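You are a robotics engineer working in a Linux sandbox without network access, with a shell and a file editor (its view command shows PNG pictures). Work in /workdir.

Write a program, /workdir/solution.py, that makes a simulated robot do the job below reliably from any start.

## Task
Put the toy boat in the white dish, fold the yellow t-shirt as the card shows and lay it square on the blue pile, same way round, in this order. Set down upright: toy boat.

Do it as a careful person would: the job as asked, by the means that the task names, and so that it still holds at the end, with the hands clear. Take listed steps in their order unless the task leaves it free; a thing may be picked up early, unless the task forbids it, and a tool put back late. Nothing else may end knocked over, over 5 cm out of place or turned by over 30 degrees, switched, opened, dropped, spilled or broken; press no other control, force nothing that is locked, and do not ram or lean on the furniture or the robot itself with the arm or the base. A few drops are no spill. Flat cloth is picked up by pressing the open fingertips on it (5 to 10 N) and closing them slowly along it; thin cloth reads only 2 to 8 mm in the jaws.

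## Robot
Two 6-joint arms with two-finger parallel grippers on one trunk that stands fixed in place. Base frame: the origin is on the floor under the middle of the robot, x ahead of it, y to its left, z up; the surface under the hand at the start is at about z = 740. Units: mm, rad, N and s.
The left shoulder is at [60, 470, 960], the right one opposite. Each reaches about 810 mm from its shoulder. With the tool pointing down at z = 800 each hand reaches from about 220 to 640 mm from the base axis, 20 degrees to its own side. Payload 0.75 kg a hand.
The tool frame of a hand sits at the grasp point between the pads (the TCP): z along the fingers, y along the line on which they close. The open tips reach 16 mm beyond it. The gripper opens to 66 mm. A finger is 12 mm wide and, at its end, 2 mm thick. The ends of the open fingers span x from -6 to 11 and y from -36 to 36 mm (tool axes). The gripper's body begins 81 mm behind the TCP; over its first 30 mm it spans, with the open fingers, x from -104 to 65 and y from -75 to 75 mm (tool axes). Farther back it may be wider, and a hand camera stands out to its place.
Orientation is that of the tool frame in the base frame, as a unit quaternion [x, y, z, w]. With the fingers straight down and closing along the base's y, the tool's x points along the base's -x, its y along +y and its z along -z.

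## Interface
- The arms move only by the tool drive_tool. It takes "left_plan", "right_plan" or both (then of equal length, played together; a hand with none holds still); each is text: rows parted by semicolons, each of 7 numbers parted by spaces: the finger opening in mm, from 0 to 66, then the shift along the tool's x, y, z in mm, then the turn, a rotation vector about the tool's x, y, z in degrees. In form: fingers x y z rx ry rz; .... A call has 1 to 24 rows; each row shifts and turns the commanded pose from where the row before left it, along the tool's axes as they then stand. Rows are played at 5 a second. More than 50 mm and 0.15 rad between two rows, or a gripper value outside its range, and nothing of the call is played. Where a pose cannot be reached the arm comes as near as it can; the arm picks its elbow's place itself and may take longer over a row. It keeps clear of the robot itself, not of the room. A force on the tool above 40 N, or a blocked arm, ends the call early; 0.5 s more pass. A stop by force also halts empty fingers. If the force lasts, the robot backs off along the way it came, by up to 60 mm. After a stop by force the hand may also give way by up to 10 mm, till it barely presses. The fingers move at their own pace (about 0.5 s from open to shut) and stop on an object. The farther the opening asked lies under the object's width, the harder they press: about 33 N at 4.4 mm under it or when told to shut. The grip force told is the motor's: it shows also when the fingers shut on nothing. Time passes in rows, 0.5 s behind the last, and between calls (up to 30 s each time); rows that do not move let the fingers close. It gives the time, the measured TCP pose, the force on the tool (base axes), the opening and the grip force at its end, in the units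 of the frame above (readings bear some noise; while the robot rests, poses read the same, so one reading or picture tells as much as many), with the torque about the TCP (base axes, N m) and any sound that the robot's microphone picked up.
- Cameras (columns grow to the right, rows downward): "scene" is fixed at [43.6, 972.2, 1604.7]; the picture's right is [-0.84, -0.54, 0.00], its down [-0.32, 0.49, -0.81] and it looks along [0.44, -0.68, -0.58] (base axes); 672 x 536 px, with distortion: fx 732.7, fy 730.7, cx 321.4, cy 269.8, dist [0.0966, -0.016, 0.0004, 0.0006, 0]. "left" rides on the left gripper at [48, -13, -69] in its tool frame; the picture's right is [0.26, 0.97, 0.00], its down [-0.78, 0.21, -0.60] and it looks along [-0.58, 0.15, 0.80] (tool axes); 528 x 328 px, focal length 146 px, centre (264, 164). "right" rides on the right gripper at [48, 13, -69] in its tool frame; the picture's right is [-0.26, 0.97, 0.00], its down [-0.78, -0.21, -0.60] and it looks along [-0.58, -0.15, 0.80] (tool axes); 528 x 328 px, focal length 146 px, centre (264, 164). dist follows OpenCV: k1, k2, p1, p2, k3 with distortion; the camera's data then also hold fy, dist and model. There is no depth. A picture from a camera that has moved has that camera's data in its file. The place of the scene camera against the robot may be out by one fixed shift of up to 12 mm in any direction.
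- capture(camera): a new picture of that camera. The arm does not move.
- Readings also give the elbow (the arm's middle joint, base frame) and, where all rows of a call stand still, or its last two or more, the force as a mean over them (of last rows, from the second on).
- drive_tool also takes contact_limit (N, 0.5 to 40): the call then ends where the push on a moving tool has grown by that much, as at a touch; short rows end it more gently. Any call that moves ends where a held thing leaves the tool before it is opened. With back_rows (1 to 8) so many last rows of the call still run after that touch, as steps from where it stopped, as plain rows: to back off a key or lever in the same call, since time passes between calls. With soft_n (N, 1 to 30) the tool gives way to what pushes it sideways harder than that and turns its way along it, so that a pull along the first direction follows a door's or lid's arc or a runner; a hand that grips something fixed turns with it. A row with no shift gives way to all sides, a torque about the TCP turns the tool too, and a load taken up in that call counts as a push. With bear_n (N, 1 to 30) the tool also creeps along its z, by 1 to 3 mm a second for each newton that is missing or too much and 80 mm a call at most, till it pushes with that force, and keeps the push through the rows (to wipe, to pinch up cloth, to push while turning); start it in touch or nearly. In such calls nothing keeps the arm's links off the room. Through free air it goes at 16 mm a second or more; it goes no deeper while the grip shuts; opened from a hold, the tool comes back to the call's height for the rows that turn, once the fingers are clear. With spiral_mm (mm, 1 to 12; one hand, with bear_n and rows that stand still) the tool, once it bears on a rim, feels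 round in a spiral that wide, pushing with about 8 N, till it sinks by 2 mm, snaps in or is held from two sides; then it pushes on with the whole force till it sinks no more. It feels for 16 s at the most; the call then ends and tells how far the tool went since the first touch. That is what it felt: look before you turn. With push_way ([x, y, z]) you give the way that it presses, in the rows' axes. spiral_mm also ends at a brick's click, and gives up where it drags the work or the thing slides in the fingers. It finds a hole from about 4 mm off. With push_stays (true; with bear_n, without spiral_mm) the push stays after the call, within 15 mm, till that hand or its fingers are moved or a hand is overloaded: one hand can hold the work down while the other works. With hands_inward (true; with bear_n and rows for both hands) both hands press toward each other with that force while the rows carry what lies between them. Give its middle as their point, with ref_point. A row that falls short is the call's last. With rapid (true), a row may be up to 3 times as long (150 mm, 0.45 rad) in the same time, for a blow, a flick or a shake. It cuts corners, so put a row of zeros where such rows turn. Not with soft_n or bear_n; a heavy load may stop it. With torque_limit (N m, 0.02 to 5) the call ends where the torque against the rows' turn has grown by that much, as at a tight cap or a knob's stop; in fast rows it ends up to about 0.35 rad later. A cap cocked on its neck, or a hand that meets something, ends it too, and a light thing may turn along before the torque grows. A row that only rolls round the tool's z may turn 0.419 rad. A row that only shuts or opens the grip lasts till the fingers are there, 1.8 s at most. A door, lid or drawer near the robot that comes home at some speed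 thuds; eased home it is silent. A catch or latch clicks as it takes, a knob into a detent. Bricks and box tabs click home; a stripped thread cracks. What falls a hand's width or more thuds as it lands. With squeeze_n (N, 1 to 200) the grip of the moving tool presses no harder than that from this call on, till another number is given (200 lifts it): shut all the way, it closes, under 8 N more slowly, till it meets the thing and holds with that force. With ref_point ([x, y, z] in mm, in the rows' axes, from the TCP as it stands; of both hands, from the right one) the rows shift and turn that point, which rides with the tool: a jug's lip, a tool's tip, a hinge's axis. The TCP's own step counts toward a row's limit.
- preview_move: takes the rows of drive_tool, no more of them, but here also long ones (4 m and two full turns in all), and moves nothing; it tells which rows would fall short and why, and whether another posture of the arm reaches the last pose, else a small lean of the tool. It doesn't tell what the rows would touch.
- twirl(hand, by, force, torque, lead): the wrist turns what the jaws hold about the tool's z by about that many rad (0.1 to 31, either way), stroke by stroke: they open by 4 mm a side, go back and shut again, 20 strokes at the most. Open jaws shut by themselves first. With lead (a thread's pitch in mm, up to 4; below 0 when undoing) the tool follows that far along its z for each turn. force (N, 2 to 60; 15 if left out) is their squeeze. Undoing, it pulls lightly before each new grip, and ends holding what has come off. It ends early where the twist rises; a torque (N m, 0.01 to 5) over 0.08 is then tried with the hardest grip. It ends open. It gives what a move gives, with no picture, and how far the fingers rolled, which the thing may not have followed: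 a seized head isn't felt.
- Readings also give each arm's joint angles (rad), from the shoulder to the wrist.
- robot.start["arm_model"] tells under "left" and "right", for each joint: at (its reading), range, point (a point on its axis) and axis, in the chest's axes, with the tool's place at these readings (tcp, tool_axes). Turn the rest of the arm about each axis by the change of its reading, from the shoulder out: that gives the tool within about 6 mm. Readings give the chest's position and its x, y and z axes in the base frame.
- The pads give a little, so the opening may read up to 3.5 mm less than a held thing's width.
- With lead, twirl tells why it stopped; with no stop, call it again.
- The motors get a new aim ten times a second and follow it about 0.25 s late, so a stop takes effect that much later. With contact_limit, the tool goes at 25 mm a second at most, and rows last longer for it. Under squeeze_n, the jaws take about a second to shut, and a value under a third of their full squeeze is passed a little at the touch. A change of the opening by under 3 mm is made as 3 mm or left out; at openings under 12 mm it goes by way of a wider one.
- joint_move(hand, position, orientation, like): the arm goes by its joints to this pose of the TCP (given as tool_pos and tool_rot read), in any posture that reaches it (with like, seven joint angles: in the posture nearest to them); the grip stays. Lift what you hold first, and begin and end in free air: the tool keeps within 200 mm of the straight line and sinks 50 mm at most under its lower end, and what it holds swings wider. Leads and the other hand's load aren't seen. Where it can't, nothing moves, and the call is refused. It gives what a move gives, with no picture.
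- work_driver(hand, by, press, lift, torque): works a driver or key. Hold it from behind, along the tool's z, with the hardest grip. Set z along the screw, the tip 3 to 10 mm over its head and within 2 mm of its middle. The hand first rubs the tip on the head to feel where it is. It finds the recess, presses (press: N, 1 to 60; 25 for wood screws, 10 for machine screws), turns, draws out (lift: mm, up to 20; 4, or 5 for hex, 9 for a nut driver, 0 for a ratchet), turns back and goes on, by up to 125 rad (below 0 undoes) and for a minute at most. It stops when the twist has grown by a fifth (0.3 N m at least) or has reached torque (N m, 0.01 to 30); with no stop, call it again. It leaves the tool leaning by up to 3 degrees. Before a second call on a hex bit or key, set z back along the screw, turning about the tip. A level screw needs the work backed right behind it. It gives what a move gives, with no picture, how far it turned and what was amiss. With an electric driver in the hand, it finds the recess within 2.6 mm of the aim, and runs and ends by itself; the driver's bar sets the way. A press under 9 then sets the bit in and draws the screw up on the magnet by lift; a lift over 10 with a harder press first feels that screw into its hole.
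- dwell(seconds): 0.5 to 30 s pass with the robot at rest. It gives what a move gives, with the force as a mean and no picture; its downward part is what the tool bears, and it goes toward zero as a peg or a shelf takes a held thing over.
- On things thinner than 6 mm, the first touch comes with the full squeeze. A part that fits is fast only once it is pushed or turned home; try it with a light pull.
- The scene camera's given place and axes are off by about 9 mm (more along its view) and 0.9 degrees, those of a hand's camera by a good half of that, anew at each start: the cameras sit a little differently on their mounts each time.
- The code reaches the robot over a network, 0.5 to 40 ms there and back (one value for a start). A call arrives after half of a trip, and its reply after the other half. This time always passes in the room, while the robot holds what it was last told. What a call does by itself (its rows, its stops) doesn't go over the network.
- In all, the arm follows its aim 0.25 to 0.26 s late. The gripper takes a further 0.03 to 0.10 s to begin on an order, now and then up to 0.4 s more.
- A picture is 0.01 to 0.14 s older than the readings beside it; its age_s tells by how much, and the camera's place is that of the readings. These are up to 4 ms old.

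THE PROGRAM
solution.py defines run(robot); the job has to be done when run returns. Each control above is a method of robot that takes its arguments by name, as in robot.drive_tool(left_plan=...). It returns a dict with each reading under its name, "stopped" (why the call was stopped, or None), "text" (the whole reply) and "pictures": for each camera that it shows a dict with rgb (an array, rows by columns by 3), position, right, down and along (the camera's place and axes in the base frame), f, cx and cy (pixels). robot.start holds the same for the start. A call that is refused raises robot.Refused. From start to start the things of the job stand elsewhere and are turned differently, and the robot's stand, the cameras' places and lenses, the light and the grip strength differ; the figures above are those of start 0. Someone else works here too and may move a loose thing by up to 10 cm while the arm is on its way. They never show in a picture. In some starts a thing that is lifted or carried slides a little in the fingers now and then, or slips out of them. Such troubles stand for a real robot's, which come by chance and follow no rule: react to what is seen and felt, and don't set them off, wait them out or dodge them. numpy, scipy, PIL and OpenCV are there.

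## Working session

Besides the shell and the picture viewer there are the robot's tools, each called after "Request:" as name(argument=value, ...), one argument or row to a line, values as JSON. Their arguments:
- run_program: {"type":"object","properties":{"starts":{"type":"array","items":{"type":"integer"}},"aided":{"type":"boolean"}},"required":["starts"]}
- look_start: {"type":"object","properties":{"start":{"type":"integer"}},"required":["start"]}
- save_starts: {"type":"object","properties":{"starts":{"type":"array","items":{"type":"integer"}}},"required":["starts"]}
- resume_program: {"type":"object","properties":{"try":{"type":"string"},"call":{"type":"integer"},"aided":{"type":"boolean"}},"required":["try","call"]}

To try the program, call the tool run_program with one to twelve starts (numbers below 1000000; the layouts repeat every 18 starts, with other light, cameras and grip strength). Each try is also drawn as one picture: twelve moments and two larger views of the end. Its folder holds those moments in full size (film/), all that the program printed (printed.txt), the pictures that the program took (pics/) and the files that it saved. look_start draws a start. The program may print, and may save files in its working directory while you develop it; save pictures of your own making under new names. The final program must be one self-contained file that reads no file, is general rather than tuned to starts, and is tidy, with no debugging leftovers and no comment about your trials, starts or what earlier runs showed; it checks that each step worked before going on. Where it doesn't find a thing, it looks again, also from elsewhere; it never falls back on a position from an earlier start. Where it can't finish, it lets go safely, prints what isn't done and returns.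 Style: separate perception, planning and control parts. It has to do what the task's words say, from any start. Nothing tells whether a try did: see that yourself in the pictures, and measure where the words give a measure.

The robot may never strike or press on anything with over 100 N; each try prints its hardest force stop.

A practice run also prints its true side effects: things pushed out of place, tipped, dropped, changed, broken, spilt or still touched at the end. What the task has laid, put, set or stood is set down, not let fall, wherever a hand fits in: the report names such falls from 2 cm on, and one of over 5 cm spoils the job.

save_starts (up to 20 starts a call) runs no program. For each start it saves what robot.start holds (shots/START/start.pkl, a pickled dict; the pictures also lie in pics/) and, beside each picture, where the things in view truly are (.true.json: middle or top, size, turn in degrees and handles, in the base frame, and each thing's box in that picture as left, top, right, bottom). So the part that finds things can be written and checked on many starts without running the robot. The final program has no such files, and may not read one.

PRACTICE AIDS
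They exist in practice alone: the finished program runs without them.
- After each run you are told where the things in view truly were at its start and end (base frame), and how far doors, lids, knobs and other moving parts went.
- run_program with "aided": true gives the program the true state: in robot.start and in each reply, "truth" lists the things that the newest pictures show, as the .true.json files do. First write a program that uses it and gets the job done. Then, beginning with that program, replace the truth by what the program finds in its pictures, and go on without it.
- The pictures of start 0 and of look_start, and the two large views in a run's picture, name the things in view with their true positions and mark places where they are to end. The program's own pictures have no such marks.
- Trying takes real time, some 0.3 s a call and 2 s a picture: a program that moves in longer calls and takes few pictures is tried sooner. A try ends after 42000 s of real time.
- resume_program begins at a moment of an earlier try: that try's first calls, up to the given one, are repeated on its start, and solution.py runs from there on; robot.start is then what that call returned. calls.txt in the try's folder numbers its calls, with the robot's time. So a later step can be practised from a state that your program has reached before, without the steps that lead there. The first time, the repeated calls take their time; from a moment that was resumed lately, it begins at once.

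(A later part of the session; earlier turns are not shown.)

```bash
cd /workdir/dev; cat src/p70_cloth.py src/p75_spread.py
```

```text
# ======================================================================================
# The job: handling cloth
# ======================================================================================

MIDDLE = np.array([400.0, -120.0])
EMPTY, THIN_PINCH = 0.85, 1.5


class ClothHands:
    """Pinches, carries and lets go of cloth with one hand or both.

    `tips` and `axes` hold where the last planned leg leaves each hand that grips the cloth.
    """

    def __init__(self, bench):
        self.bench, self.arms = bench, bench.arms
        self.tips, self.axes = {}, {}

    def _press_and_shut(self, poses, opening, firmly, spared):
        """Presses the open fingertips on the cloth and shuts them; leaning ones slide ahead as they press.

        The hands follow the closing jaws, so that these draw in no cloth from the `spared` direction.
        """
        arms = self.arms
        poses = {hand: moved(pose, at_height(pose.R[:, 2], 0) * -15) for hand, pose in poses.items()}
        self.bench.travel({h: moved(pose, UP * 45) for h, pose in poses.items()}, dict.fromkeys(poses, opening))
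        arms.move(Leg({h: moved(pose, UP * 16) for h, pose in poses.items()}, step=15))
        if any(arms.tip(hand)[2] > tip_of(pose)[2] + 32 for hand, pose in poses.items()):
            raise Mishap("something is in the fingers' way")
        arms.settle(list(poses), tries=1)
        arms.move(Leg({h: moved(pose, -UP * 2) for h, pose in poses.items()}, step=9))
        arms.move(Leg(grips=dict.fromkeys(poses, opening), rows=4), bear_n=10.0 if firmly else 7.0)
        t0 = arms.time  #DBG
        steps = np.linspace(opening, SHUT, int(np.ceil(opening / (6 if firmly else 9))) + 1)[1:]
        easing = 0.4 if firmly else 1.1
        follow = {h: at_height(spared, 0) * abs(pose.R[:2, 1] @ spared) / 2 for h, pose in poses.items()}
        arms.move(*(Leg({h: moved(pose, UP * (easing * k - 1) + follow[h] * (opening - grip)) for h, pose in poses.items()},
                        dict.fromkeys(poses, grip)) for k, grip in enumerate([*steps, SHUT])))
        print('  shut %.1f' % (arms.time - t0), *[(h, arms.opening[h], arms.robot.last[h + '_grasp_force'], tip_of(poses[h]), arms.tip(h) - tip_of(poses[h]), round(np.degrees(yaw_of(poses[h].R))), round(np.degrees(np.arccos(-poses[h].R[2, 2])))) for h in poses], 'FIRM' * firmly)  #DBG
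        for hand in poses:
            arms.book_creep(hand)
            self.tips[hand], self.axes[hand] = tip_of(arms.goal[hand]), arms.goal[hand].R
        self.bench.busy = set(self.tips)

    def _pinch_poses(self, grasps, z):
        """Poses for both hands, or for one at a time where the grasps lie close; then the first leans out of the way."""
        room = self.bench.room
        poses = pinch_poses(room, grasps, z, {hand: self.arms.goal[hand] for hand in self.tips})
        if poses is None and all(pinch_choices(room, hand, grasp, z) for hand, grasp in grasps.items()):
            if not self.tips:
                return pinch_poses(room, {"right": grasps["right"]}, z)
            (holder,), (grasp,) = self.tips, grasps.values()
            self.axes[holder] = leaned(self.arms.goal[holder], 0.55, heading(grasp.point - self.tips[holder][:2])).R
            self.carry(self.shift(UP * 20, 15))
            poses = pinch_poses(room, grasps, z, {holder: self.arms.goal[holder]})
        if poses is None:
            raise Mishap("the cloth is out of reach")
        return poses

    def pinch(self, grasps, opening=32.0, z=TABLE_Z, spared=(0, 0)):
        """Pinches up cloth with each hand at its grasp; one that stays empty tries harder, and a little farther in."""
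        misses = {hand: 0 for hand in grasps if hand not in self.tips}
        while misses:
            if max(misses.values()) > 2:
                raise Mishap("the fingers don't catch the cloth")
            poses = self._pinch_poses({hand: inside(grasps[hand], 11.0 * count, (0.0, 0.5, -0.5)[count])
                                       for hand, count in misses.items()}, z)
            count = max(misses[hand] for hand in poses)
            self._press_and_shut(poses, min(opening + 11.0 * count, OPEN), count > 0, spared)
            self.release([hand for hand in poses if self.arms.opening[hand] < THIN_PINCH])
            misses = {hand: count + (hand in poses) for hand, count in misses.items() if hand not in self.tips}

    def leg(self, tips, step=30.0):
        """Takes the fingertips straight to {hand: point}."""
        self.tips.update(tips)
        card = self.bench.room.card
        return [Leg({hand: off_the_card(tip_pose(tip, self.axes[hand]), card) for hand, tip in tips.items()}, step=step)]

    def shift(self, by, step=30.0):
        return self.leg({hand: tip + by for hand, tip in self.tips.items()}, step)

    def straighten(self):
        """From here on the hands lean no more than their reach demands."""
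        self.axes = {hand: tool_axes(yaw_of(self.axes[hand])) for hand in self.tips}

    def span(self):
        return norm(self.tips["left"] - self.tips["right"])

    def lift_apart(self, height, span):
        """Raises both hands and draws them at least `span` apart."""
        out = unit(self.tips["left"] - self.tips["right"]) * max(span - self.span(), 0) / 2
        return self.leg(shift_into_reach({hand: tip + UP * height - MIRROR[hand] * out for hand, tip in self.tips.items()}))

    def arc(self, ends, heights):
        """Takes the fingertips to {hand: point} on half an ellipse each, as a page is turned."""
        starts, legs = {hand: self.tips[hand] for hand in ends}, []
        for angle in np.linspace(0, np.pi, 7)[1:]:
            share, tips = (1 - np.cos(angle)) / 2, {}
            for hand, start in starts.items():
                z = np.interp(angle, [0, np.pi / 2], [TABLE_Z + 5, ends[hand][2]]) + heights[hand] * np.sin(angle)
                tips[hand] = at_height(start * (1 - share) + ends[hand] * share, max(z, start[2]) if share < 0.6 else z)
            legs += self.leg(tips, 22)
        return legs

    def pair(self, frame, u, span, z, step, upright=False):
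        """Takes both hands to either side of a frame's axis, turning them about their middle."""
        middle, apart = (self.tips["left"] + self.tips["right"]) / 2, self.tips["left"] - self.tips["right"]
        turn = wrap(frame.yaw + np.pi / 2 - heading(apart))
        pieces, most_twist, legs = int(abs(turn) / 0.35) + 1, 0.9 if upright else 1.45, []
        for t in np.arange(1, pieces + 1) / pieces:
            half = at_height(direction(heading(apart) + turn * t), 0) * (norm(apart) * (1 - t) + span * t) / 2
            centre = middle * (1 - t) + at_height(frame.world((u, 0)), z) * t
            tips = shift_into_reach({"left": centre + half, "right": centre - half})
            for hand in HANDS:
                twist = wrap(yaw_of(self.axes[hand]) - azimuth(hand, tips[hand]))
                axes = rot_z(np.clip(twist + turn / pieces, -most_twist, most_twist) - twist) @ self.axes[hand]
                self.axes[hand] = tool_axes(yaw_of(axes)) if upright else axes
            legs += self.leg(tips, step)
        return legs

    def carry(self, *ways):
        """Plays lists of legs and checks that the cloth is still held."""
        if not self.arms.move(*itertools.chain(*ways)) or any(self.arms.opening[hand] < EMPTY for hand in self.tips):
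            raise Mishap("the cloth slipped or the move was cut short")

    def release(self, hands=None, opening=28.0, away={}):
        """Opens the fingers and lifts them off, first a little way aside if `away` says so."""
        arms, hands = self.arms, list(self.tips) if hands is None else hands
        if not hands:
            return
        aside = {hand: moved(arms.goal[hand], at_height(away.get(hand, (0, 0)), 0)) for hand in hands}
        arms.move(Leg(grips=dict.fromkeys(hands, opening)), Leg(),
                  *(Leg({hand: moved(aside[hand], UP * rise) for hand in hands}, step=step) for rise, step in ((6, 15), (70, 32))))
        for hand in hands:
            del self.tips[hand]
        self.bench.busy = set(self.tips)

    def true_up(self):
        """Works off each hand's sag and their common drift, but not the cloth's pull between them; gives what it added."""
        wanted = dict(self.tips)
        for _ in range(3):
            off = {hand: self.arms.tip(hand) - tip for hand, tip in wanted.items()}
            print('  true up', off)  #DBG
            drift = sum(off.values()) / 2
            if norm(drift[:2]) < 3 and abs((off["left"] - off["right"])[2]) < 2.5:
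                break
            self.carry(self.leg({hand: self.tips[hand] - at_height(drift, off[hand][2]) for hand in wanted}))
        return {hand: self.tips[hand] - tip for hand, tip in wanted.items()}

    def put_down(self):
        """Lets go of whatever is held; cloth that hangs is first lowered onto the middle of the table."""
        arms = self.arms
        holding = [hand for hand in self.tips if arms.opening[hand] > EMPTY and arms.tip(hand)[2] > TABLE_Z + 130]
        if holding:
            hand = max(holding, key=arms.opening.get)
            if other(hand) in self.tips:
                self.release([other(hand)])
            self.bench.travel({other(hand): parked(other(hand))})
            self.axes[hand] = tool_axes(azimuth(hand, MIDDLE))
            arms.move(*self.leg({hand: at_height(MIDDLE + (0, -60), max(arms.tip(hand)[2], TABLE_Z + 300))}),
                      *self.leg({hand: at_height(MIDDLE + (0, 60), TABLE_Z + 50)}))
        self.release()


# ======================================================================================
# The job: spreading the shirt out
# ======================================================================================

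HEM_SPAN = 2 * HALF_WIDTH - 24
FREE_SPAN = 220.0
GIVE_UP_S = 2200.0


class Spreader:
    """Turns a heap into a shirt that lies flat and face down.

    Stretched between two of its tips and laid down, the shirt soon shows its hem.
    Held by the hem's corners, it hangs open.
    """

    def __init__(self, bench, hands):
        self.bench, self.hands, self.arms = bench, hands, bench.arms
        self.flat, self.open = plan_flat_lay(bench.room), plan_open_lay(bench.room)
        self.last_lay, self.chance = self.open, np.random.default_rng(int(self.arms.time))

    def overview(self):
        shots = []
        for x in (275, 505):
            shots += self.bench.look({"left": (x, 40, TABLE_Z), "right": (x, -280, TABLE_Z)}, 400, 0.0)
        cloth = Cloth(shots, self.bench.room, TABLE_Z + 5)
        left_end = cloth.farthest((0, 1))
        if left_end[1] < 140:
            return cloth
        return Cloth(shots + self.bench.look({"left": at_height(left_end + (0, 30), TABLE_Z)}, 400, 0.0), self.bench.room, TABLE_Z + 5)

    def hang(self, frame, u, span, height, step):
        return self.hands.pair(frame, u, span, TABLE_Z + height, step, upright=True)

    def hang_up(self, span):
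        self.hands.carry(self.hands.lift_apart(100, span), self.hang(self.open, -150, span, 460, 44))

    def lay_open(self, span):
        """Lays the hanging shirt down toward the robot."""
        DBG.scene('stretch')  #DBG
        slack = span - 0.1 * max(span - 200, 0)
        self.hands.carry(*(self.hang(self.open, *stage) for stage
                           in ((-10, span, 440, 30), (0, span, 405, 12), (-200, span, 160, 42), (-320, slack, 40, 36))))
        self.hands.release()
        self.last_lay = self.open

    def stretch(self):
        """Draws the hands apart until the cloth between them holds them back; gives that distance."""
        hands, arms = self.hands, self.arms
        self.hang_up(max(hands.span(), FREE_SPAN))
        free_lag = 14.0
        for span in np.arange(hands.span() + 20, 600, 20):
            hands.carry(self.hang(self.open, -150, span, 460, 30))
            apart = norm(arms.tip("left") - arms.tip("right"))
            print('   stretch %.0f %.0f' % (span, apart))  #DBG
            free_lag = min(free_lag, span - apart)
            if span - apart > free_lag + 15:
                return apart + 12
        raise Mishap("there is no cloth between the hands")

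    def open_up(self, cloth, count):
        """Stretches the shirt between its likely sleeves and lays it down; each further time it guesses more freely."""
        grasps = plan_sleeve_grasps(cloth, self.bench.room, direction(self.last_lay.yaw), count <= 2,
                                    lambda: self.chance.normal(0, 50.0 * (count > 3)))
        if grasps is None:
            return self.gather(cloth)
        DBG.show('tips', cloth, [g.point for g in grasps.values()], [cloth.stitched_edge()])  #DBG
        self.hands.pinch(grasps)
        self.lay_open(self.stretch())

    def gather(self, cloth):
        """Takes a shirt that offers no two tips with one hand, and puts it down in the middle of the table."""
        inner = cloth.points[cloth.depth(cloth.points) > 15]
        point = inner[np.argmin(norm(inner - MIDDLE) - 3 * np.minimum(self.bench.room.pile.distance(inner), 50))]
        self.hands.pinch({nearest_hand(point): Grasp(point, 0.0)}, 44)
        self.hands.carry(self.hands.shift(UP * 300))
        self.hands.put_down()

    def lay_flat(self, grasps):
        """Lets the shirt hang from its hem and lays it on the table, collar first."""
        hands, frame = self.hands, self.flat
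        hands.pinch(grasps)
        apart = norm(grasps["left"].point - grasps["right"].point)
        span = np.clip(HEM_SPAN - 10, apart, 1.25 * apart) + 4
        hands.carry(hands.shift(UP * 70), self.hang(frame, 170, span, 380, 40),
                    self.hang(frame, 10, span, 465, 36), self.hang(frame, -10, span, 450, 12))
        DBG.scene('hem')  #DBG
        hands.carry(*(self.hang(frame, u, span, height, step)
                      for u, height, step in ((-5, 430, 20), (365, 40, 36), (390, 25, 25), (415, 7, 20))))
        hands.release(opening=24, away={hand: turned((8, -8 * MIRROR[hand]), frame.yaw) for hand in HANDS})
        self.last_lay = frame

    def swap_hem(self, grasps):
        """Turns the hem to where each hand reaches the other's corner; gives those grasps."""
        hands, frame = self.hands, plan_hem_swap(self.bench.room)
        hands.pinch(grasps)
        hands.carry(hands.shift(UP * 70), *(self.hang(frame, u, HEM_SPAN, height, step) for u, height, step
                                            in ((-180, 400, 40), (-180, 220, 40), (-25, 35, 36), (0, 10, 20))))
        hands.release(opening=24)
        grasps = plan_hem_grasps(self.overview(), self.bench.room, Frame(frame.world((14 - LENGTH, 0)), frame.yaw), True)
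        if grasps is None:
            raise Mishap("the hem has not come to lie open")
        return grasps

    def hang_by_hem(self, cloth, frame, face_up):
        """Lays the shirt flat if the hands can take its hem; tells whether they could."""
        room = self.bench.room
        grasps = plan_hem_grasps(cloth, room, frame, face_up)
        if grasps is None:
            return False
        DBG.show('hem', cloth, [g.point for g in grasps.values()], [frame.world(HEM_END)])  #DBG
        if not takeable(room, grasps):
            crossed = {other(hand): grasp for hand, grasp in grasps.items()}
            if not takeable(room, crossed):
                return False
            grasps = self.swap_hem(crossed)
        self.lay_flat(grasps)
        return True

    def run(self):
        """Gives the frame of the shirt once it lies ready for folding."""
        hangs = stretches = 0
        while self.arms.time < GIVE_UP_S:
            DBG.round(self)  #DBG
            cloth = self.overview()
            face_up, whole = cloth.printed > 1200, cloth.fit(FLAT_OUTLINE, self.flat)
            print('whole', whole, round(cloth.agreement(FLAT_OUTLINE, whole), 2), near_frame(whole, self.flat))  #DBG
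            if not face_up and cloth.agreement(FLAT_OUTLINE, whole) > 0.8 and near_frame(whole, self.flat):
                DBG.show('flat', cloth, [], [whole.world(FLAT_OUTLINE)])  #DBG
                return whole
            frame = cloth.fitted_hem() or cloth.stitched_hem() or (self.flat if hangs and self.last_lay is self.flat else None)
            print('hem fit', 'F' if cloth.fitted_hem() else 'S' if frame else '-', frame, 'print', cloth.printed)  #DBG
            hangs += 1
            try:
                if not (frame and hangs <= 2 and self.hang_by_hem(cloth, frame, face_up)):
                    hangs, stretches = 0, stretches + 1
                    self.open_up(cloth, stretches)
            except Mishap as mishap:
                print("Looking at the shirt again:", mishap)
                self.hands.put_down()
        raise Trouble("the shirt would not lie flat")


def near_frame(frame, wanted):
    ends = [(0, 0), (LENGTH, 0)]
    return norm(frame.world(ends) - wanted.world(ends)).max() < 55
```

```bash
cd /workdir/dev; cat src/p47_shirt.py; cat t85.py t90.py t91.py t93.py fin.py fm.py
```

```text
# ======================================================================================
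# Perception: the yellow shirt
# ======================================================================================
# The shirt's frame has its origin between the collar's tips; u runs to the hem, v to the left.

LENGTH, HALF_WIDTH, ARMPIT = 432.0, 158.0, 185.0
CLOTH = Grid((60, -620), (780, 520), 2.0)


def traced(corners, spacing=10.0):
    """Evenly spaced points along a polyline."""
    corners = np.asarray(corners, float)
    way = np.concatenate([[0], np.cumsum(norm(np.diff(corners, axis=0)))])
    at = np.linspace(0, way[-1], int(way[-1] / spacing) + 2)
    return np.column_stack([np.interp(at, way, corners[:, k]) for k in (0, 1)])


def mirrored(points):
    return np.asarray(points, float) * [1, -1]


HALF_COLLAR = traced([(13, 0), (10, 25), (1, 49), (15, 65)], 5)
COLLAR = np.vstack([HALF_COLLAR, mirrored(HALF_COLLAR)])
SHOULDER_SEAM = traced([(20, 75), (30, 100), (42, 130)])
SIDE_SEAM = traced([(ARMPIT + 20, HALF_WIDTH), (LENGTH - 30, HALF_WIDTH)])
HEM = traced([(LENGTH, -130), (LENGTH, 130)])
FLAT_OUTLINE = np.vstack([COLLAR, SHOULDER_SEAM, mirrored(SHOULDER_SEAM), SIDE_SEAM, mirrored(SIDE_SEAM), HEM])


HEM_END = np.vstack([HEM, SIDE_SEAM[-12:], mirrored(SIDE_SEAM[-12:])])
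HEM_PANEL = Grid((LENGTH - 130, -130), (LENGTH - 34, 130), 4.0).xy.reshape(-1, 2)

Grasp = namedtuple("Grasp", "point inward facing", defaults=(None,))


def hem_frame(left, right):
    """The frame of a shirt with the hem's corners at these points."""
    yaw = heading(left - right) - np.pi / 2
    return Frame((left + right) / 2 - LENGTH * direction(yaw), yaw)


def outline_of(mask):
    """Points round a mask on the CLOTH grid, 4 mm apart and anticlockwise, and the inward normal at each."""
    cells = max(cv2.findContours(mask.astype(np.uint8), cv2.RETR_EXTERNAL, cv2.CHAIN_APPROX_NONE)[0], key=len)
    ring = CLOTH.xy[cells[:, 0, 1], cells[:, 0, 0]]
    ring = ndimage.gaussian_filter1d(traced(np.vstack([ring, ring[:1]]), 4.0)[:-1], 2.0, axis=0, mode="wrap")
    return ring, turned(unit(np.roll(ring, -2, axis=0) - np.roll(ring, 2, axis=0)), np.pi / 2)


def folded_box(mask, yaw):
    """The rectangle that the edges of a folded shirt follow, with its long sides about along `yaw`."""
    ring, inward = outline_of(CLOTH.fill(hull(CLOTH, CLOTH.opened(mask, 6))))
    for _ in range(3):
        askew = wrap(2 * (heading(inward.T) - yaw) + np.pi) / 2
        yaw += np.average(askew, weights=np.exp(-(askew / 0.3) ** 2))
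    low, high = np.percentile(turned(ring, -yaw), [7, 93], axis=0)
    return Box(turned((low + high) / 2, yaw), yaw, high - low)


def blue_mask(shots, z):
    picture, quality = mosaic(shots, CLOTH, z)
    return CLOTH.opened(is_blue(picture) & (quality > 0), 2)


def yellow_mask(shots, z):
    picture, quality = mosaic(shots, CLOTH, z)
    return CLOTH.opened(is_yellow(picture) & (quality > 0), 2)


def find_collar(shots, pile, z):
    """The collar's middle on a shirt that lies on the pile, by the dark, arched seam round its front; or None."""
    grid = Grid.around(pile.world((60, 0)), 140, 1.5)
    picture, quality = mosaic(shots, grid, z)
    shade, cloth = shade_of(picture), grid.depth(is_yellow(picture) & (quality > 0)) > 4
    if not cloth.any():
        return None
    groove = cv2.GaussianBlur(shade, None, 2.6) - cv2.GaussianBlur(shade, None, 1.0)
    groove = np.tanh(groove / (3 * np.median(np.abs(groove[cloth])) + 1e-6)) * cloth
    stencil, angles = Grid.around((0, 0), 90, grid.cell), np.linspace(-1.35, 1.35, 60)
    best, best_match = None, 0.5
    for turn, depth, half_width in itertools.product(np.arange(-0.24, 0.25, 0.06), range(34, 59, 6), range(48, 57, 4)):
        arch = turned(np.column_stack([depth * (1 - np.cos(angles)), half_width * np.sin(angles)]), pile.yaw + turn)
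        line = np.exp(-(cKDTree(traced(arch, 1.0)).query(stencil.xy, distance_upper_bound=5)[0] / 1.5) ** 2)
        match = cv2.filter2D(groove, -1, line / line.sum(), borderType=cv2.BORDER_CONSTANT)
        if match.max() > best_match:
            best, best_match = grid.xy.reshape(-1, 2)[match.argmax()] + (arch[0] + arch[-1]) / 2, match.max()
    return best


def shade_of(picture):
    return np.log(np.maximum(picture[..., :2].mean(axis=2), 0.02))


def slopes(function):
    """The Jacobian of a function that is only smooth over whole millimetres."""
    return lambda x: np.array([function(x + h) - function(x - h) for h in np.eye(len(x))]).T / 2


class Cloth:
    """The yellow shirt as seen from above. Its outline is what the pictures agree on at height z."""

    def __init__(self, shots, room, z):
        self.shots, self.z = shots, z  #DBG
        own = (room.card.distance(CLOTH.xy) > 0) & (room.dish.distance(CLOTH.xy) > -5)
        off_pile = room.pile.distance(CLOTH.xy) > 12
        votes, prints, weights = np.zeros((3,) + CLOTH.shape)
        for shot in shots:
            picture, quality = flatten(shot, CLOTH, z)
            yellow = CLOTH.opened(is_yellow(picture) & own & (quality > 0), 2)
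            coloured = is_red(picture) & own | is_blue(picture) & off_pile
            printed = coloured & (CLOTH.depth(yellow) > -30) & (room.dish.distance(CLOTH.xy) > 0)
            shirt = CLOTH.closed(yellow | printed, 4)
            shirt |= (CLOTH.depth(CLOTH.depth(shirt) > -70) > 70) & (CLOTH.depth(CLOTH.opened(printed, 4)) > -80)
            votes += quality * ndimage.binary_fill_holes(shirt)
            prints += quality * printed
            weights += quality
        self.mask = ndimage.binary_fill_holes(largest(CLOTH.opened(votes > 0.72 * weights, 4)))
        self.printed = CLOTH.area(self.mask & (prints > 0.4 * weights))
        self.depth_map = CLOTH.depth(self.mask)
        self.points = CLOTH.xy[self.mask]
        picture = mosaic(shots, CLOTH, z)[0]
        self.shade = shade_of(picture)
        self.emblem = CLOTH.xy[largest(is_red(picture) & own & (self.depth_map > -25) & (self.shade > -2.5))]
        if CLOTH.area(self.mask) < 8000:
            raise Mishap("the shirt is not where it was expected")

    def depth(self, points):
        return CLOTH.sample(self.depth_map, points, -500.0)

    def fit(self, outline, guess):
        """The frame near `guess` that lays the outline's points best onto the cloth's edge."""
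        def misses(x):
            return self.depth(Frame(x[:2], x[2] / 200).world(outline))

        x = np.append(guess.centre, guess.yaw * 200)
        for scale in (25.0, 8.0, 3.0):
            x = least_squares(misses, x, loss="cauchy", f_scale=scale, jac=slopes(misses)).x
        return Frame(x[:2], x[2] / 200)

    def agreement(self, outline, frame, within=9.0):
        """The share of an outline that lies on the cloth's edge."""
        return np.mean(np.abs(self.depth(frame.world(outline))) < within)

    def creasing(self, points):
        """How strongly folds show in the shading at these points; about 0.04 for smooth cloth."""
        relief = cv2.GaussianBlur(self.shade, None, 1.0) - cv2.GaussianBlur(self.shade, None, 4.0)
        return np.percentile(np.abs(CLOTH.sample(relief, points)), 97)

    def stitched_edge(self):
        """The longest stretch of the outline that has a hem's stitching beside it, as points."""
        ring, inward = outline_of(self.mask)
        shade = CLOTH.sample(self.shade, ring[:, None] + inward[:, None] * np.arange(1.0, 27.0)[:, None])
        line = np.minimum(shade[:, :-10], shade[:, 10:]) - shade[:, 5:-5]
        line = ndimage.median_filter(ndimage.uniform_filter1d(line, 5, axis=0, mode="wrap").max(axis=1), 9, mode="wrap")
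        bend = np.abs(wrap(np.roll(heading(inward.T), 4) - np.roll(heading(inward.T), -4)))
        stitched = (line > 0.022) & (bend < 0.6)
        start = np.argmin(stitched)
        return np.roll(ring, -start, axis=0)[largest(np.roll(stitched, -start))]

    def tips(self, least=0.1):
        """The corners and lobes that stick out, as (tip, inward direction, sharpness)."""
        cover = cv2.filter2D(self.mask.astype(np.float32), -1, CLOTH.disc(44) / CLOTH.disc(44).sum())
        rim = CLOTH.xy[self.mask & (self.depth_map < 3)]
        sharpness = 0.5 - CLOTH.sample(cover, rim)
        found = []
        for k in np.argsort(-sharpness):
            if sharpness[k] > least and all(norm(rim[k] - tip) > 55 for tip, _, _ in found):
                near = self.points[norm(self.points - rim[k]) < 44]
                found.append((rim[k], heading(near.mean(axis=0) - rim[k]), sharpness[k]))
        return found

    def fitted_hem(self):
        """The shirt's frame by the outline of a smooth hem and the side seams next to it, or None."""
        best, best_score = None, 0.85
        for (a, _, _), (b, _, _) in itertools.permutations(self.tips(), 2):
            if 1.6 * HALF_WIDTH < norm(a - b) < 2.2 * HALF_WIDTH:
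                frame = hem_frame(a, b)
                score = np.mean(self.depth(frame.world(HEM_PANEL)) > 0) ** 2
                if score > 0.6:
                    frame = self.fit(HEM_END, frame)
                    score *= self.agreement(HEM_END, frame, 14.0) * min(0.06 / self.creasing(frame.world(HEM_PANEL)), 1)
                    if score > best_score:
                        best, best_score = frame, score
        return best

    def stitched_hem(self):
        """The shirt's frame by stitching that runs from one corner to another, farther than on a cuff; or None."""
        stitches, tips = self.stitched_edge(), np.array([tip for tip, _, _ in self.tips()])
        if len(stitches) < 45 or len(tips) < 2:
            return None
        gaps = norm(tips[:, None] - stitches[[-1, 0]])
        left, right = tips[gaps.argmin(axis=0)]
        return hem_frame(left, right) if gaps.min(axis=0).max() < 90 and 215 < norm(left - right) < 345 else None

    def edge(self, frame, u, side):
        """How far the cloth reaches to one side of a frame's axis at u (side +1: left, -1: right)."""
        local = frame.local(self.points)
        return (side * local[np.abs(local[:, 0] - u) < 6, 1]).max(initial=0.0)

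    def farthest(self, way, among=None, band=18.0):
        """A point just inside the cloth where it reaches out farthest in a direction."""
        points = self.points if among is None else self.points[among]
        reach = points @ unit(way)
        tip = points[np.argmax(reach)]
        return points[(reach > reach.max() - band) & (norm(points - tip) < 2.5 * band)].mean(axis=0)


from exp import *
from mont import mont
D=pickle.load(open('piles.pkl','rb')); rows=[]
def overhang(mask,package):
    local=package.local(CLOTH.xy[mask]); res=[]
    for side in (1,-1):
        us=np.linspace(-0.42,0.3,25)*package.size[0]
        e=np.array([(side*local[np.abs(local[:,0]-u)<4,1]).max(initial=0.) for u in us])
        res.append(e.max()-np.median(e))
    return res
for name,mask,pile,im in D:
    p=folded_box(mask,pile.yaw); o=overhang(mask,p); rows.append((max(o),name,o,p.distance(CLOTH.xy[mask]).max(),im))
for r in rows[:12]: print(r[1],np.array(r[2]),round(r[3]))
rows.sort(key=lambda r:-r[0]); print(np.array([r[0] for r in rows]))
mont([r[4] for r in rows[:35]],'/tmp/m.png',7,240,['%s %.0f/%.0f'%(r[1][-10:],*r[2]) for r in rows[:35]])
from fin import *
# for every attempt: strip, package and first pile view, each turned upright
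def upright(S,c,yaw,z,ulo,uhi,hv=150,cell=1.1):
    class G: pass
    g=Grid((ulo,-hv),(uhi,hv),cell); g.xy=c+turned(g.xy,yaw); return top(mosaic(S,g,z)[0],scale=170)
out=[]
for d in runs('037')+runs('041'):
    r=Run(d); T=[g for g in r.groups if sum('right' in f for f in g)>1]; P=r.pile_pairs()
    for k,g in enumerate(T):
        if k<3 or len(g)<4 or not('right' in g[0] and 'right' in g[1] and 'left' in g[2] and 'left' in g[3]): continue
        try: S=r.shots(g[:2]); cl=Cloth(S,r.room,TABLE_Z+16)
        except Mishap: continue
        if CLOTH.area(cl.mask)>52000: continue
        S0=r.shots(T[k-1][-2:]); c0=Cloth(S0,r.room,TABLE_Z+10); b=Box.around(c0.points); b=b if np.cos(b.yaw)>0 else b.reversed(); fr=c0.fit(STRIP_OUTLINE,Frame(b.world((-216,0)),b.yaw))
        pile=None; S2=None
        for p in P:
            if not num(g[0])<num(p[0])<num(g[0])+110: continue
            s=r.shots(p); bm=largest(blue_mask(s,PILE_TOP-6))
            if CLOTH.area(bm)>30000: pile=folded_box(bm,r.room.pile.yaw)
            elif pile is not None: S2=s; break
        if S2 is None: continue
        c2=Cloth(S2,r.room._replace(pile=pile),PILE_TOP+16)
        out.append(dict(name=d[-3:]+'.%d'%num(g[0]),frame=fr,pile=pile,m0=c0.mask,m1=cl.mask,m2=c2.mask,collar=find_collar(S2,pile,798),i0=upright(S0,fr.centre,fr.yaw,750,-20,460),i1=upright(S,fr.centre,fr.yaw,760,-20,260),i2=upright(S2,pile.centre,pile.yaw,798,-140,140)))
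pickle.dump(out,open('att.pkl','wb')); print([o['name'] for o in out])
from fin import *
D=pickle.load(open('att.pkl','rb')); D=[o for o in D if o['name'][:3] in sys.argv[1:]]
mont([np.vstack([o['i0'],o['i1'],o['i2']]) for o in D],'/tmp/m.png',7,None,[o['name'] for o in D])
from fin import *
np.set_printoptions(precision=0,suppress=True,linewidth=220)
D=pickle.load(open('att.pkl','rb')); A=[]
def ed(P,f,u):
    L=f.local(P); v=L[np.abs(L[:,0]-u)<6,1]; return np.array([v.max(initial=0),v.min(initial=0)])
def en(P,f,v):
    L=f.local(P); u=L[np.abs(L[:,1]-v)<6,0]; return np.array([u.min(initial=99),u.max(initial=0)])
for o in D:
    f,p=o['frame'],o['pile']; P0,P1,P2=(CLOTH.xy[o[k]] for k in('m0','m1','m2')); b=folded_box(o['m2'],p.yaw); c=p.local(o['collar']) if o['collar'] is not None else np.full(2,np.nan)
    row=np.concatenate([ed(P0,f,90),ed(P0,f,230),ed(P0,f,400),ed(P1,f,190),[en(P1,f,60)[1],en(P1,f,-60)[1]],c,ed(P2,p,65),ed(P2,p,10),ed(P2,p,-75),[en(P2,p,60)[0],en(P2,p,-60)[0]],[np.degrees(b.yaw-p.yaw)]])
    print('%-9s'%o['name'],'strip',row[:6],'fold',row[6:10],'collar',row[10:12],'sides',row[12:18],'end',row[18:20],row[20:])
    if abs(p.local(b.centre)[1])<25 and o['name'][:3] not in('148','166','163'): A.append((o['name'],row))
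for sel in (lambda n:n<'156',lambda n:n>='156'):
    X=np.array([r for n,r in A if sel(n)]); print(len(X),np.nanmedian(X,0)); print('  ',np.nanstd(X,0))
# offline views of final runs
import sys,glob,os,json,cv2,numpy as np,pickle,re
sys.path.insert(0,'/workdir/dev')
from core import *
from viz import top,axes,dot
from mont import mont
MOUNT={'left':(np.array([48,-13,-69.]),[[0.26,0.97,0],[-0.78,0.21,-0.6],[-0.58,0.15,0.8]]),'right':(np.array([48,13,-69.]),[[-0.26,0.97,0],[-0.78,-0.21,-0.6],[-0.58,-0.15,0.8]])}
def files(d): return sorted(glob.glob('/workdir/runs/'+d+'/pics/*_[lr]*.json'),key=lambda f:int(os.path.basename(f).split('_')[0]))
def num(f): return int(os.path.basename(f).split('_')[0])
def shot(f):
    j=json.load(open(f)); h='left' if 'left' in f else 'right'; j={k:np.array(v) if isinstance(v,list) else v for k,v in j.items()}
    j['rgb']=cv2.imread(f[:-5]+'.png')[...,::-1].copy()
    A=Rotation.from_matrix(np.array([j[k] for k in('right','down','along')]).T).as_matrix(); M=Rotation.from_matrix(np.array(MOUNT[h][1]).T).as_matrix()
    R=A@M.T; s=Shot(h,j,Pose(j['position']-R@MOUNT[h][0],R),66); s.n=num(f); return s
class Run:
    def __init__(s,d,cache='off.pkl'):
        s.d=d; s.F=[f for f in files(d) if num(f)>0]; c=f'/workdir/runs/{d}/{cache}'
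        if not os.path.exists(c):
            S=[shot(f) for f in s.F[:20]]; M=Matches(S); E,n=calibrate(M); ey=Eyes(None,S,E)
            pickle.dump((ey,find_room(S,M.points())),open(c,'wb'))
        s.eyes,s.room=pickle.load(open(c,'rb'))
        s.groups=[]
        for f in s.F[20:]:
            if s.groups and num(f)-num(s.groups[-1][-1])<=2: s.groups[-1].append(f)
            else: s.groups.append([f])
    def shots(s,g): return [s.eyes.develop(shot(f)) for f in g]
    def pile_pairs(s):
        out=[]; F=s.F[20:]; k=0
        while k<len(F)-1:
            a,b=F[k:k+2]
            if 'left' in a and 'left' in b and num(b)-num(a)<=2:
                ja,jb=json.load(open(a)),json.load(open(b))
                if ja['position'][2]>1100 and jb['position'][2]>1060 and abs(norm(np.subtract(ja['position'],jb['position']))-95)<75: out.append([a,b]); k+=1
            k+=1
        return out
    def pile_view(s,g,cell=.8,z=PILE_TOP+16):
        S=s.shots(g); m=blue_mask(S,PILE_TOP-6)|yellow_mask(S,z)&(norm(CLOTH.xy-(S[0].position+S[1].position)[:2]/2-25*direction(s.room.pile.yaw))<130); c=CLOTH.xy[largest(m)].mean(0)
        G=Grid.around(c,165,cell); im=top(mosaic(S,G,z)[0],scale=170); return im
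    def table_view(s,g):
        G=Grid((120,-520),(720,420),1.5); im=top(mosaic(s.shots(g),G,750)[0],scale=170); axes(im,G); return im
def runs(no): return [os.path.basename(d) for d in sorted(glob.glob('/workdir/runs/%s_start*'%no))]
if __name__=='__main__':
    mode=sys.argv[1]; ims=[];L=[]
    if mode=='end':
        for d in runs(sys.argv[2]):
            r=Run(d); ims.append(r.pile_view(r.pile_pairs()[-1])); L.append(d)
        mont(ims,'/tmp/m.png',4,None,L)
    if mode=='pile':
        for d in sys.argv[2:]:
            r=Run(d)
            for g in r.pile_pairs():
                if CLOTH.area(yellow_mask(r.shots(g),798)&(norm(CLOTH.xy-r.shots(g)[0].position[:2]-70*direction(r.room.pile.yaw))<70))>8000: ims.append(r.pile_view(g)); L.append(d[-3:]+' %d'%num(g[0]))
        mont(ims,'/tmp/m.png',5,330,L)
    if mode=='table':
        r=Run(sys.argv[2]); a,b=int(sys.argv[3]),int(sys.argv[4])
        for g in r.groups:
            if a<=num(g[0])<=b and any('right' in f for f in g) and len(g)>1: ims.append(r.table_view(g)[:,90:]); L.append('%d'%num(g[0]))
        mont(ims,'/tmp/m.png',4,420,L)
from fin import *
np.set_printoptions(precision=0,suppress=True,linewidth=200)
import ast
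TR=ast.literal_eval(open('truth_%s.txt'%sys.argv[1]).read())
for d in runs(sys.argv[1]):
    r=Run(d); S=r.shots(r.pile_pairs()[-1]); x,y,a,nx,ny=TR[int(d.split('start')[1])]
    pile=Box(np.array([x,y],float),np.radians(a+90),np.array([229.,189])-(7,9)); room=r.room._replace(pile=pile)
    cl=Cloth(S,room,PILE_TOP+16); c=find_collar(S,pile,PILE_TOP+16); print(d,'true neck',pile.local((nx,ny)),'seen',c is not None and pile.local(c)); worst_flaw(cl,c,pile)
```

```bash
cd /workdir/dev; cat src/p50_plan.py
```

```text
# ======================================================================================
# Planning: poses of the hands
# ======================================================================================

CAMERA_MOUNT = np.array([48.0, 0.0, -69.0])
DISH_FLOOR, DISH_RIM, BOAT_TOP, HEAP_HEIGHT = 5.0, 22.0, 41.0, 85.0


def least_lean(hand, pose_at, most=1.65):
    """The first of the poses pose_at(lean) that the arm reaches, or None."""
    for lean in np.arange(0.0, most, 0.02):
        pose = pose_at(lean)
        if within_span(hand, pose):
            return pose if reachable(hand, pose) else None
    return None


def card_room(pose, card):
    """How far the gripper's body stays from the leaning card."""
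    points = body_points(pose)
    before_face = (points[:, 2] - TABLE_Z) / 3 - card.local(points)[:, 0] - card.size[0] / 2
    return np.maximum(before_face, card.distance(points)).min()


def off_the_card(pose, card):
    """The pose, leaned so that the gripper's body keeps away from the card."""
    for _ in range(14):
        pose = pose if card_room(pose, card) > 15 else leaned(pose, 0.05, card.yaw)
    return pose


def headroom(pose, room):
    """How far the gripper's body stays above the table, the pile and the dish with the boat, and from the card."""
    points = body_points(pose)
    in_dish = room.dish.distance(points)
    floor = np.select([room.pile.distance(points) < 8, in_dish < -15, in_dish < 8],
                      [PILE_TOP, TABLE_Z + BOAT_TOP, TABLE_Z + DISH_RIM], TABLE_Z)
    return min((points[:, 2] - floor).min(), card_room(pose, room.card))


def finger_room(pose, room):
    """How far open fingertips on the table stay from the dish and the pile."""
    tips = tip_of(pose) + np.outer([-25, 0, 25], pose.R[:, 1])
    return min(thing.distance(tips).min() for thing in (room.dish, room.pile)) - 9 if tips[1, 2] < PILE_TOP - 10 else np.inf


def pinch_choices(room, hand, grasp, z):
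    """(cost, pose) with both fingertips level; cheap ones are upright and close along the wanted direction."""
    tip, toward, closing = at_height(grasp.point, z), azimuth(hand, grasp.point), grasp.inward
    yaws, leans = np.meshgrid(closing + np.radians(np.arange(0, 360, 15)), np.arange(-0.6, 0.95, 0.06))
    askew = np.abs(wrap(yaws - toward))
    cost = 0.6 * wrap(2 * (yaws + np.pi / 2 - closing)) ** 2 / 4 + leans ** 2 + 0.01 * askew
    if grasp.facing is not None:
        cost[np.abs(wrap(yaws - grasp.facing)) > 1.2] = np.inf
    setback = np.moveaxis(direction(yaws) * np.sin(leans), 0, -1) * (WRIST_TO_TCP + TCP_TO_TIP)
    cost[(norm(tip[:2] - SHOULDER[hand][:2] - setback) > WRIST_SPAN) | (askew > 2.1)] = np.inf
    choices = []
    for k in np.flatnonzero(np.isfinite(cost)):
        pose = tip_pose(tip, tool_axes(yaws.flat[k], leans.flat[k]))
        clear = min(headroom(pose, room), finger_room(pose, room)) if reachable(hand, pose) else 0.0
        if clear > 2:
            choices.append((cost.flat[k] + 0.05 * max(16 - clear, 0), pose))
    return sorted(choices, key=lambda choice: choice[0])


def pinch_poses(room, grasps, z, holding={}):
    """Poses for one or two hands that pinch, clear of each other and of a hand that is holding; or None."""
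    choices = {hand: pinch_choices(room, hand, grasp, z) for hand, grasp in grasps.items()}
    if len(grasps) + len(holding) > 1:
        choices = {hand: own[:40] + own[40::4] for hand, own in choices.items()}
    choices.update({hand: [(0.0, pose)] for hand, pose in holding.items()})
    for choice in sorted(itertools.product(*choices.values()), key=lambda pair: sum(c[0] for c in pair)):
        poses = [pose for _, pose in choice]
        if len(poses) == 1 or hand_gap(*poses) > 16:
            return dict(zip(grasps, poses))
    return None


def eased(room, grasps, way):
    """The grasps, each moved a little in a direction if that gives the hands much better poses."""
    def option(hand, by):
        grasp = grasps[hand]._replace(point=grasps[hand].point + direction(way) * by)
        return 0.015 * by + min((cost for cost, _ in pinch_choices(room, hand, grasp, TABLE_Z)[2:]), default=np.inf), grasp

    pairs = itertools.product(*([option(hand, by) for by in range(0, 49, 12)] for hand in HANDS))
    ranked = [{"left": left, "right": right} for (_, left), (_, right) in sorted(pairs, key=lambda pair: pair[0][0] + pair[1][0])]
    return next((pair for pair in ranked[:12] if pinch_poses(room, pair, TABLE_Z)), ranked[0])


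def off_the_things(room, grasp):
    """The grasp moved into the cloth as far as it takes for the fingers to miss the pile and the dish."""
    for inset in np.arange(0.0, 61.0, 5.0):
        point = inside(grasp, inset).point
        if room.pile.distance(point) > 36 and room.dish.distance(point) > 24 and point[0] > 212:
            return inside(grasp, inset)
    return None


def inside(grasp, inset, turn=0.0):
    return grasp._replace(point=grasp.point + direction(grasp.inward) * inset, inward=grasp.inward + turn)


def view_pose(hand, target, distance, yaw=None):
    """Has the hand's camera look at a point, or as little short of it as it can, from steeply above."""
    toward = azimuth(hand, target)

    def pose_at(lean, short):
        axes = tool_axes(toward if yaw is None else yaw, lean, toward)
        sight = axes @ unit([-0.07, 0.0, 1.0])
        return Pose(target - at_height(direction(toward) * short, 0) - sight * distance - axes @ CAMERA_MOUNT, axes)

    for short in range(0, 200, 25):
        pose = least_lean(hand, lambda lean: pose_at(lean, short), 1.2) or made_reachable(hand, pose_at(0.3, short))
        if pose is not None:
            return pose
    raise OutOfReach("a place can't be looked at")


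# ======================================================================================
# Planning: the boat
# ======================================================================================

NUDGE = 36.0
FOLDING_GROUND = [(200, -100), (450, 90), (570, 10), (650, -120), (680, -280), (400, -480), (200, -400)]

Berth = namedtuple("Berth", "centre z yaw cost")
Carry = namedtuple("Carry", "hand take stand opening")
Hold = namedtuple("Hold", "point height opening")
BY_HULL, BY_CABIN = Hold((-6.0, 0.0), 5.0, 52.0), Hold((-9.0, 0.0), 19.0, 36.0)


def boat_grip(hand, tip, yaw, pitch):
    """A pose that closes across a hull lying along `yaw`, rolled only as far as the reach demands."""
    side = yaw + np.copysign(np.pi / 2, wrap(azimuth(hand, tip) - yaw))
    roll_axis = np.array([np.sin(side), -np.cos(side), 0.0])
    return least_lean(hand, lambda roll: tip_pose(tip + UP * 20 * np.sin(roll),
                                                  from_rotvec(roll_axis * roll) @ tool_axes(yaw, pitch)), 0.6)


def plan_boat_carry(hand, dish, boat, berths):
    """Poses to take the boat and to stand it in one of the berths, with the jaws as level as can be.

    Where the dish's wall leaves a finger no room beside the hull, the boat is taken by its cabin.
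    """
    beside = boat.world([(u, v) for u in (-16, 4) for v in range(-36, 37, 4)])
    hold, height, opening = BY_CABIN if np.abs(dish.distance(beside) + 3).min() < 4 else BY_HULL
    ground = TABLE_Z + DISH_FLOOR * (dish.distance(boat.centre) < 0)
    best, best_cost = None, np.inf
    for flip, pitch in itertools.product((0, np.pi), np.arange(0.0, 0.8, 0.1)):
        take = boat_grip(hand, at_height(boat.world(hold), ground + height), boat.yaw + flip, pitch)
        if take is None or abs(wrap(boat.yaw + flip - azimuth(hand, boat.centre))) > 2.0:
            continue
        for berth, nod in itertools.product(berths, (0.0, -0.15, 0.15, -0.3, 0.3)):
            cost = take.R[2, 1] ** 2 + 0.1 * pitch ** 2 + nod ** 2 + berth.cost
            if cost < best_cost:
                tip = at_height(berth.centre + turned(hold, berth.yaw - flip), berth.z + height + 20 * abs(nod))
                stand = boat_grip(hand, tip, berth.yaw, pitch + nod)
                if stand is not None and cost + stand.R[2, 1] ** 2 < best_cost:
                    best, best_cost = Carry(hand, take, stand, opening), cost + stand.R[2, 1] ** 2
    return best


def plan_boat(room, shirt, boat):
    """Straight into the dish if one hand can do that well, else first to where the other takes over."""
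    nearest = nearest_hand(room.dish.centre)
    direct = plan_boat_carry(nearest, room.dish, boat, dish_berths(nearest, room.dish))
    if room.dish.distance(boat.centre) < 0 or direct is not None and abs(direct.take.R[2, 1]) < 0.2:
        return direct
    return plan_boat_carry(other(nearest), room.dish, boat, handover_berths(other(nearest), room, shirt, boat)) or direct


def dish_berths(hand, dish):
    return [Berth(dish.centre, TABLE_Z + DISH_FLOOR, azimuth(hand, dish.centre) + off, 0.02 * abs(off))
            for off in (0, -0.3, 0.3, -0.6, 0.6)]


def handover_berths(hand, room, shirt, boat):
    """Free spots on the table where the other hand can take the boat over and go on to the dish."""
    taker, spots = other(hand), ROOM.xy[::5, ::5].reshape(-1, 2)
    heap = ROOM.depth(shirt)
    free = np.minimum.reduce([room.dish.distance(spots), room.pile.distance(spots), -ROOM.sample(heap, spots),
                              room.card.distance(spots) - 40, ROOM.sample(ROOM.depth(ROOM.fill(room.table)), spots)])
    reach = np.maximum(*(norm(spots - SHOULDER[h][:2]) for h in HANDS))
    over_heap = (ROOM.sample(heap, np.linspace(spots, room.dish.centre, 8)) > 0).mean(axis=0)
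    way = norm(spots - boat.centre) + norm(spots - room.dish.centre)
    cost = (np.maximum(reach - 600, 0) + 6 * np.maximum(45 - free, 0) + 0.5 * way + 400 * over_heap) / 1000
    berths = []
    for index in np.argsort(cost)[:12]:
        spot = spots[index]
        lean = max(norm(spot - SHOULDER[taker][:2]) - 560, 0) / 220
        for yaw in np.radians(np.arange(-45, 46, 15)):
            roll = lean * np.sin(yaw - azimuth(taker, spot))
            berths.append(Berth(spot, TABLE_Z, yaw, cost[index] + roll ** 2))
    return berths


def plan_dish_nudge(room, shirt, boat):
    """How shut fingers slide a dish that is in the way of the folding a little aside: (hand, first, last); or None.

    They draw it by its far wall from inside, or else push the middle of a side.
    """
    ground, table, heap = (ROOM.depth(mask) for mask in (ROOM.fill(FOLDING_GROUND), ROOM.fill(room.table), shirt))

    def clearance(dish):
        return -ROOM.sample(ground, along_sides(dish, 0)).max()

    def free(points):
        return min(*(thing.distance(points).min() for thing in (room.pile, room.card, boat)),
                   ROOM.sample(table, points).min() - 10, 10 - ROOM.sample(heap, points).max())

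    dish, hand = room.dish, nearest_hand(room.dish.centre)
    best, best_score = None, clearance(dish) + 10 if clearance(dish) < 50 else np.inf
    for spoke, wall in itertools.product(np.mgrid[-1:2, -1:2].reshape(2, -1).T * (DISH_SIZE / 2 - DISH_CORNER), (1, -1)):
        way = turned(unit(spoke), dish.yaw)
        place, touch = dish._replace(centre=dish.centre + way * NUDGE), wall * (norm(spoke) + DISH_CORNER - 2) - 7
        tips = at_height(dish.centre + np.outer([touch - 20, touch + NUDGE + 6], way), TABLE_Z + 12)
        poses = [least_lean(hand, lambda lean: tip_pose(tip, tool_axes(azimuth(hand, tip), lean)), 0.75) for tip in tips]
        if (None in poses or wall < 0 and spoke.all() or free(tips) < 20 or norm(place.centre - SHOULDER[hand][:2]) > 730
                or free(along_sides(place, 0)) < min(free(along_sides(dish, 0)), 12)):
            continue
        if clearance(place) + wall > best_score:
            best, best_score = (hand, *poses), clearance(place) + wall
    return best


def obstacle_heights(room, shirt):
    """How high a carried boat has to be over each cell of the ROOM grid."""
    heights = np.zeros(ROOM.shape)
    for near, height in ((room.dish.distance(ROOM.xy) < 55, DISH_RIM),
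                         (room.pile.distance(ROOM.xy) < 55, PILE_TOP - TABLE_Z + 8),
                         (ROOM.depth(shirt) > -35, HEAP_HEIGHT)):
        heights[near] = np.maximum(heights[near], height)
    return heights


def low_route(start, end, heights):
    """Points from start to end, as (x, y, lift), that go round high things rather than over them."""
    best, best_cost = None, np.inf
    share = np.linspace(0, 1, int(norm(end - start) / 30) + 3)
    for bulge in np.arange(-120, 121, 15):
        points = start + np.outer(share, end - start) + np.outer(np.sin(np.pi * share), left_of(unit(end - start))) * bulge
        lift = ndimage.maximum_filter1d(ROOM.sample(heights, points), 3) + 16
        cost = lift.sum() + abs(bulge)
        if cost < best_cost:
            best, best_cost = np.column_stack([points, lift]), cost
    return best
```

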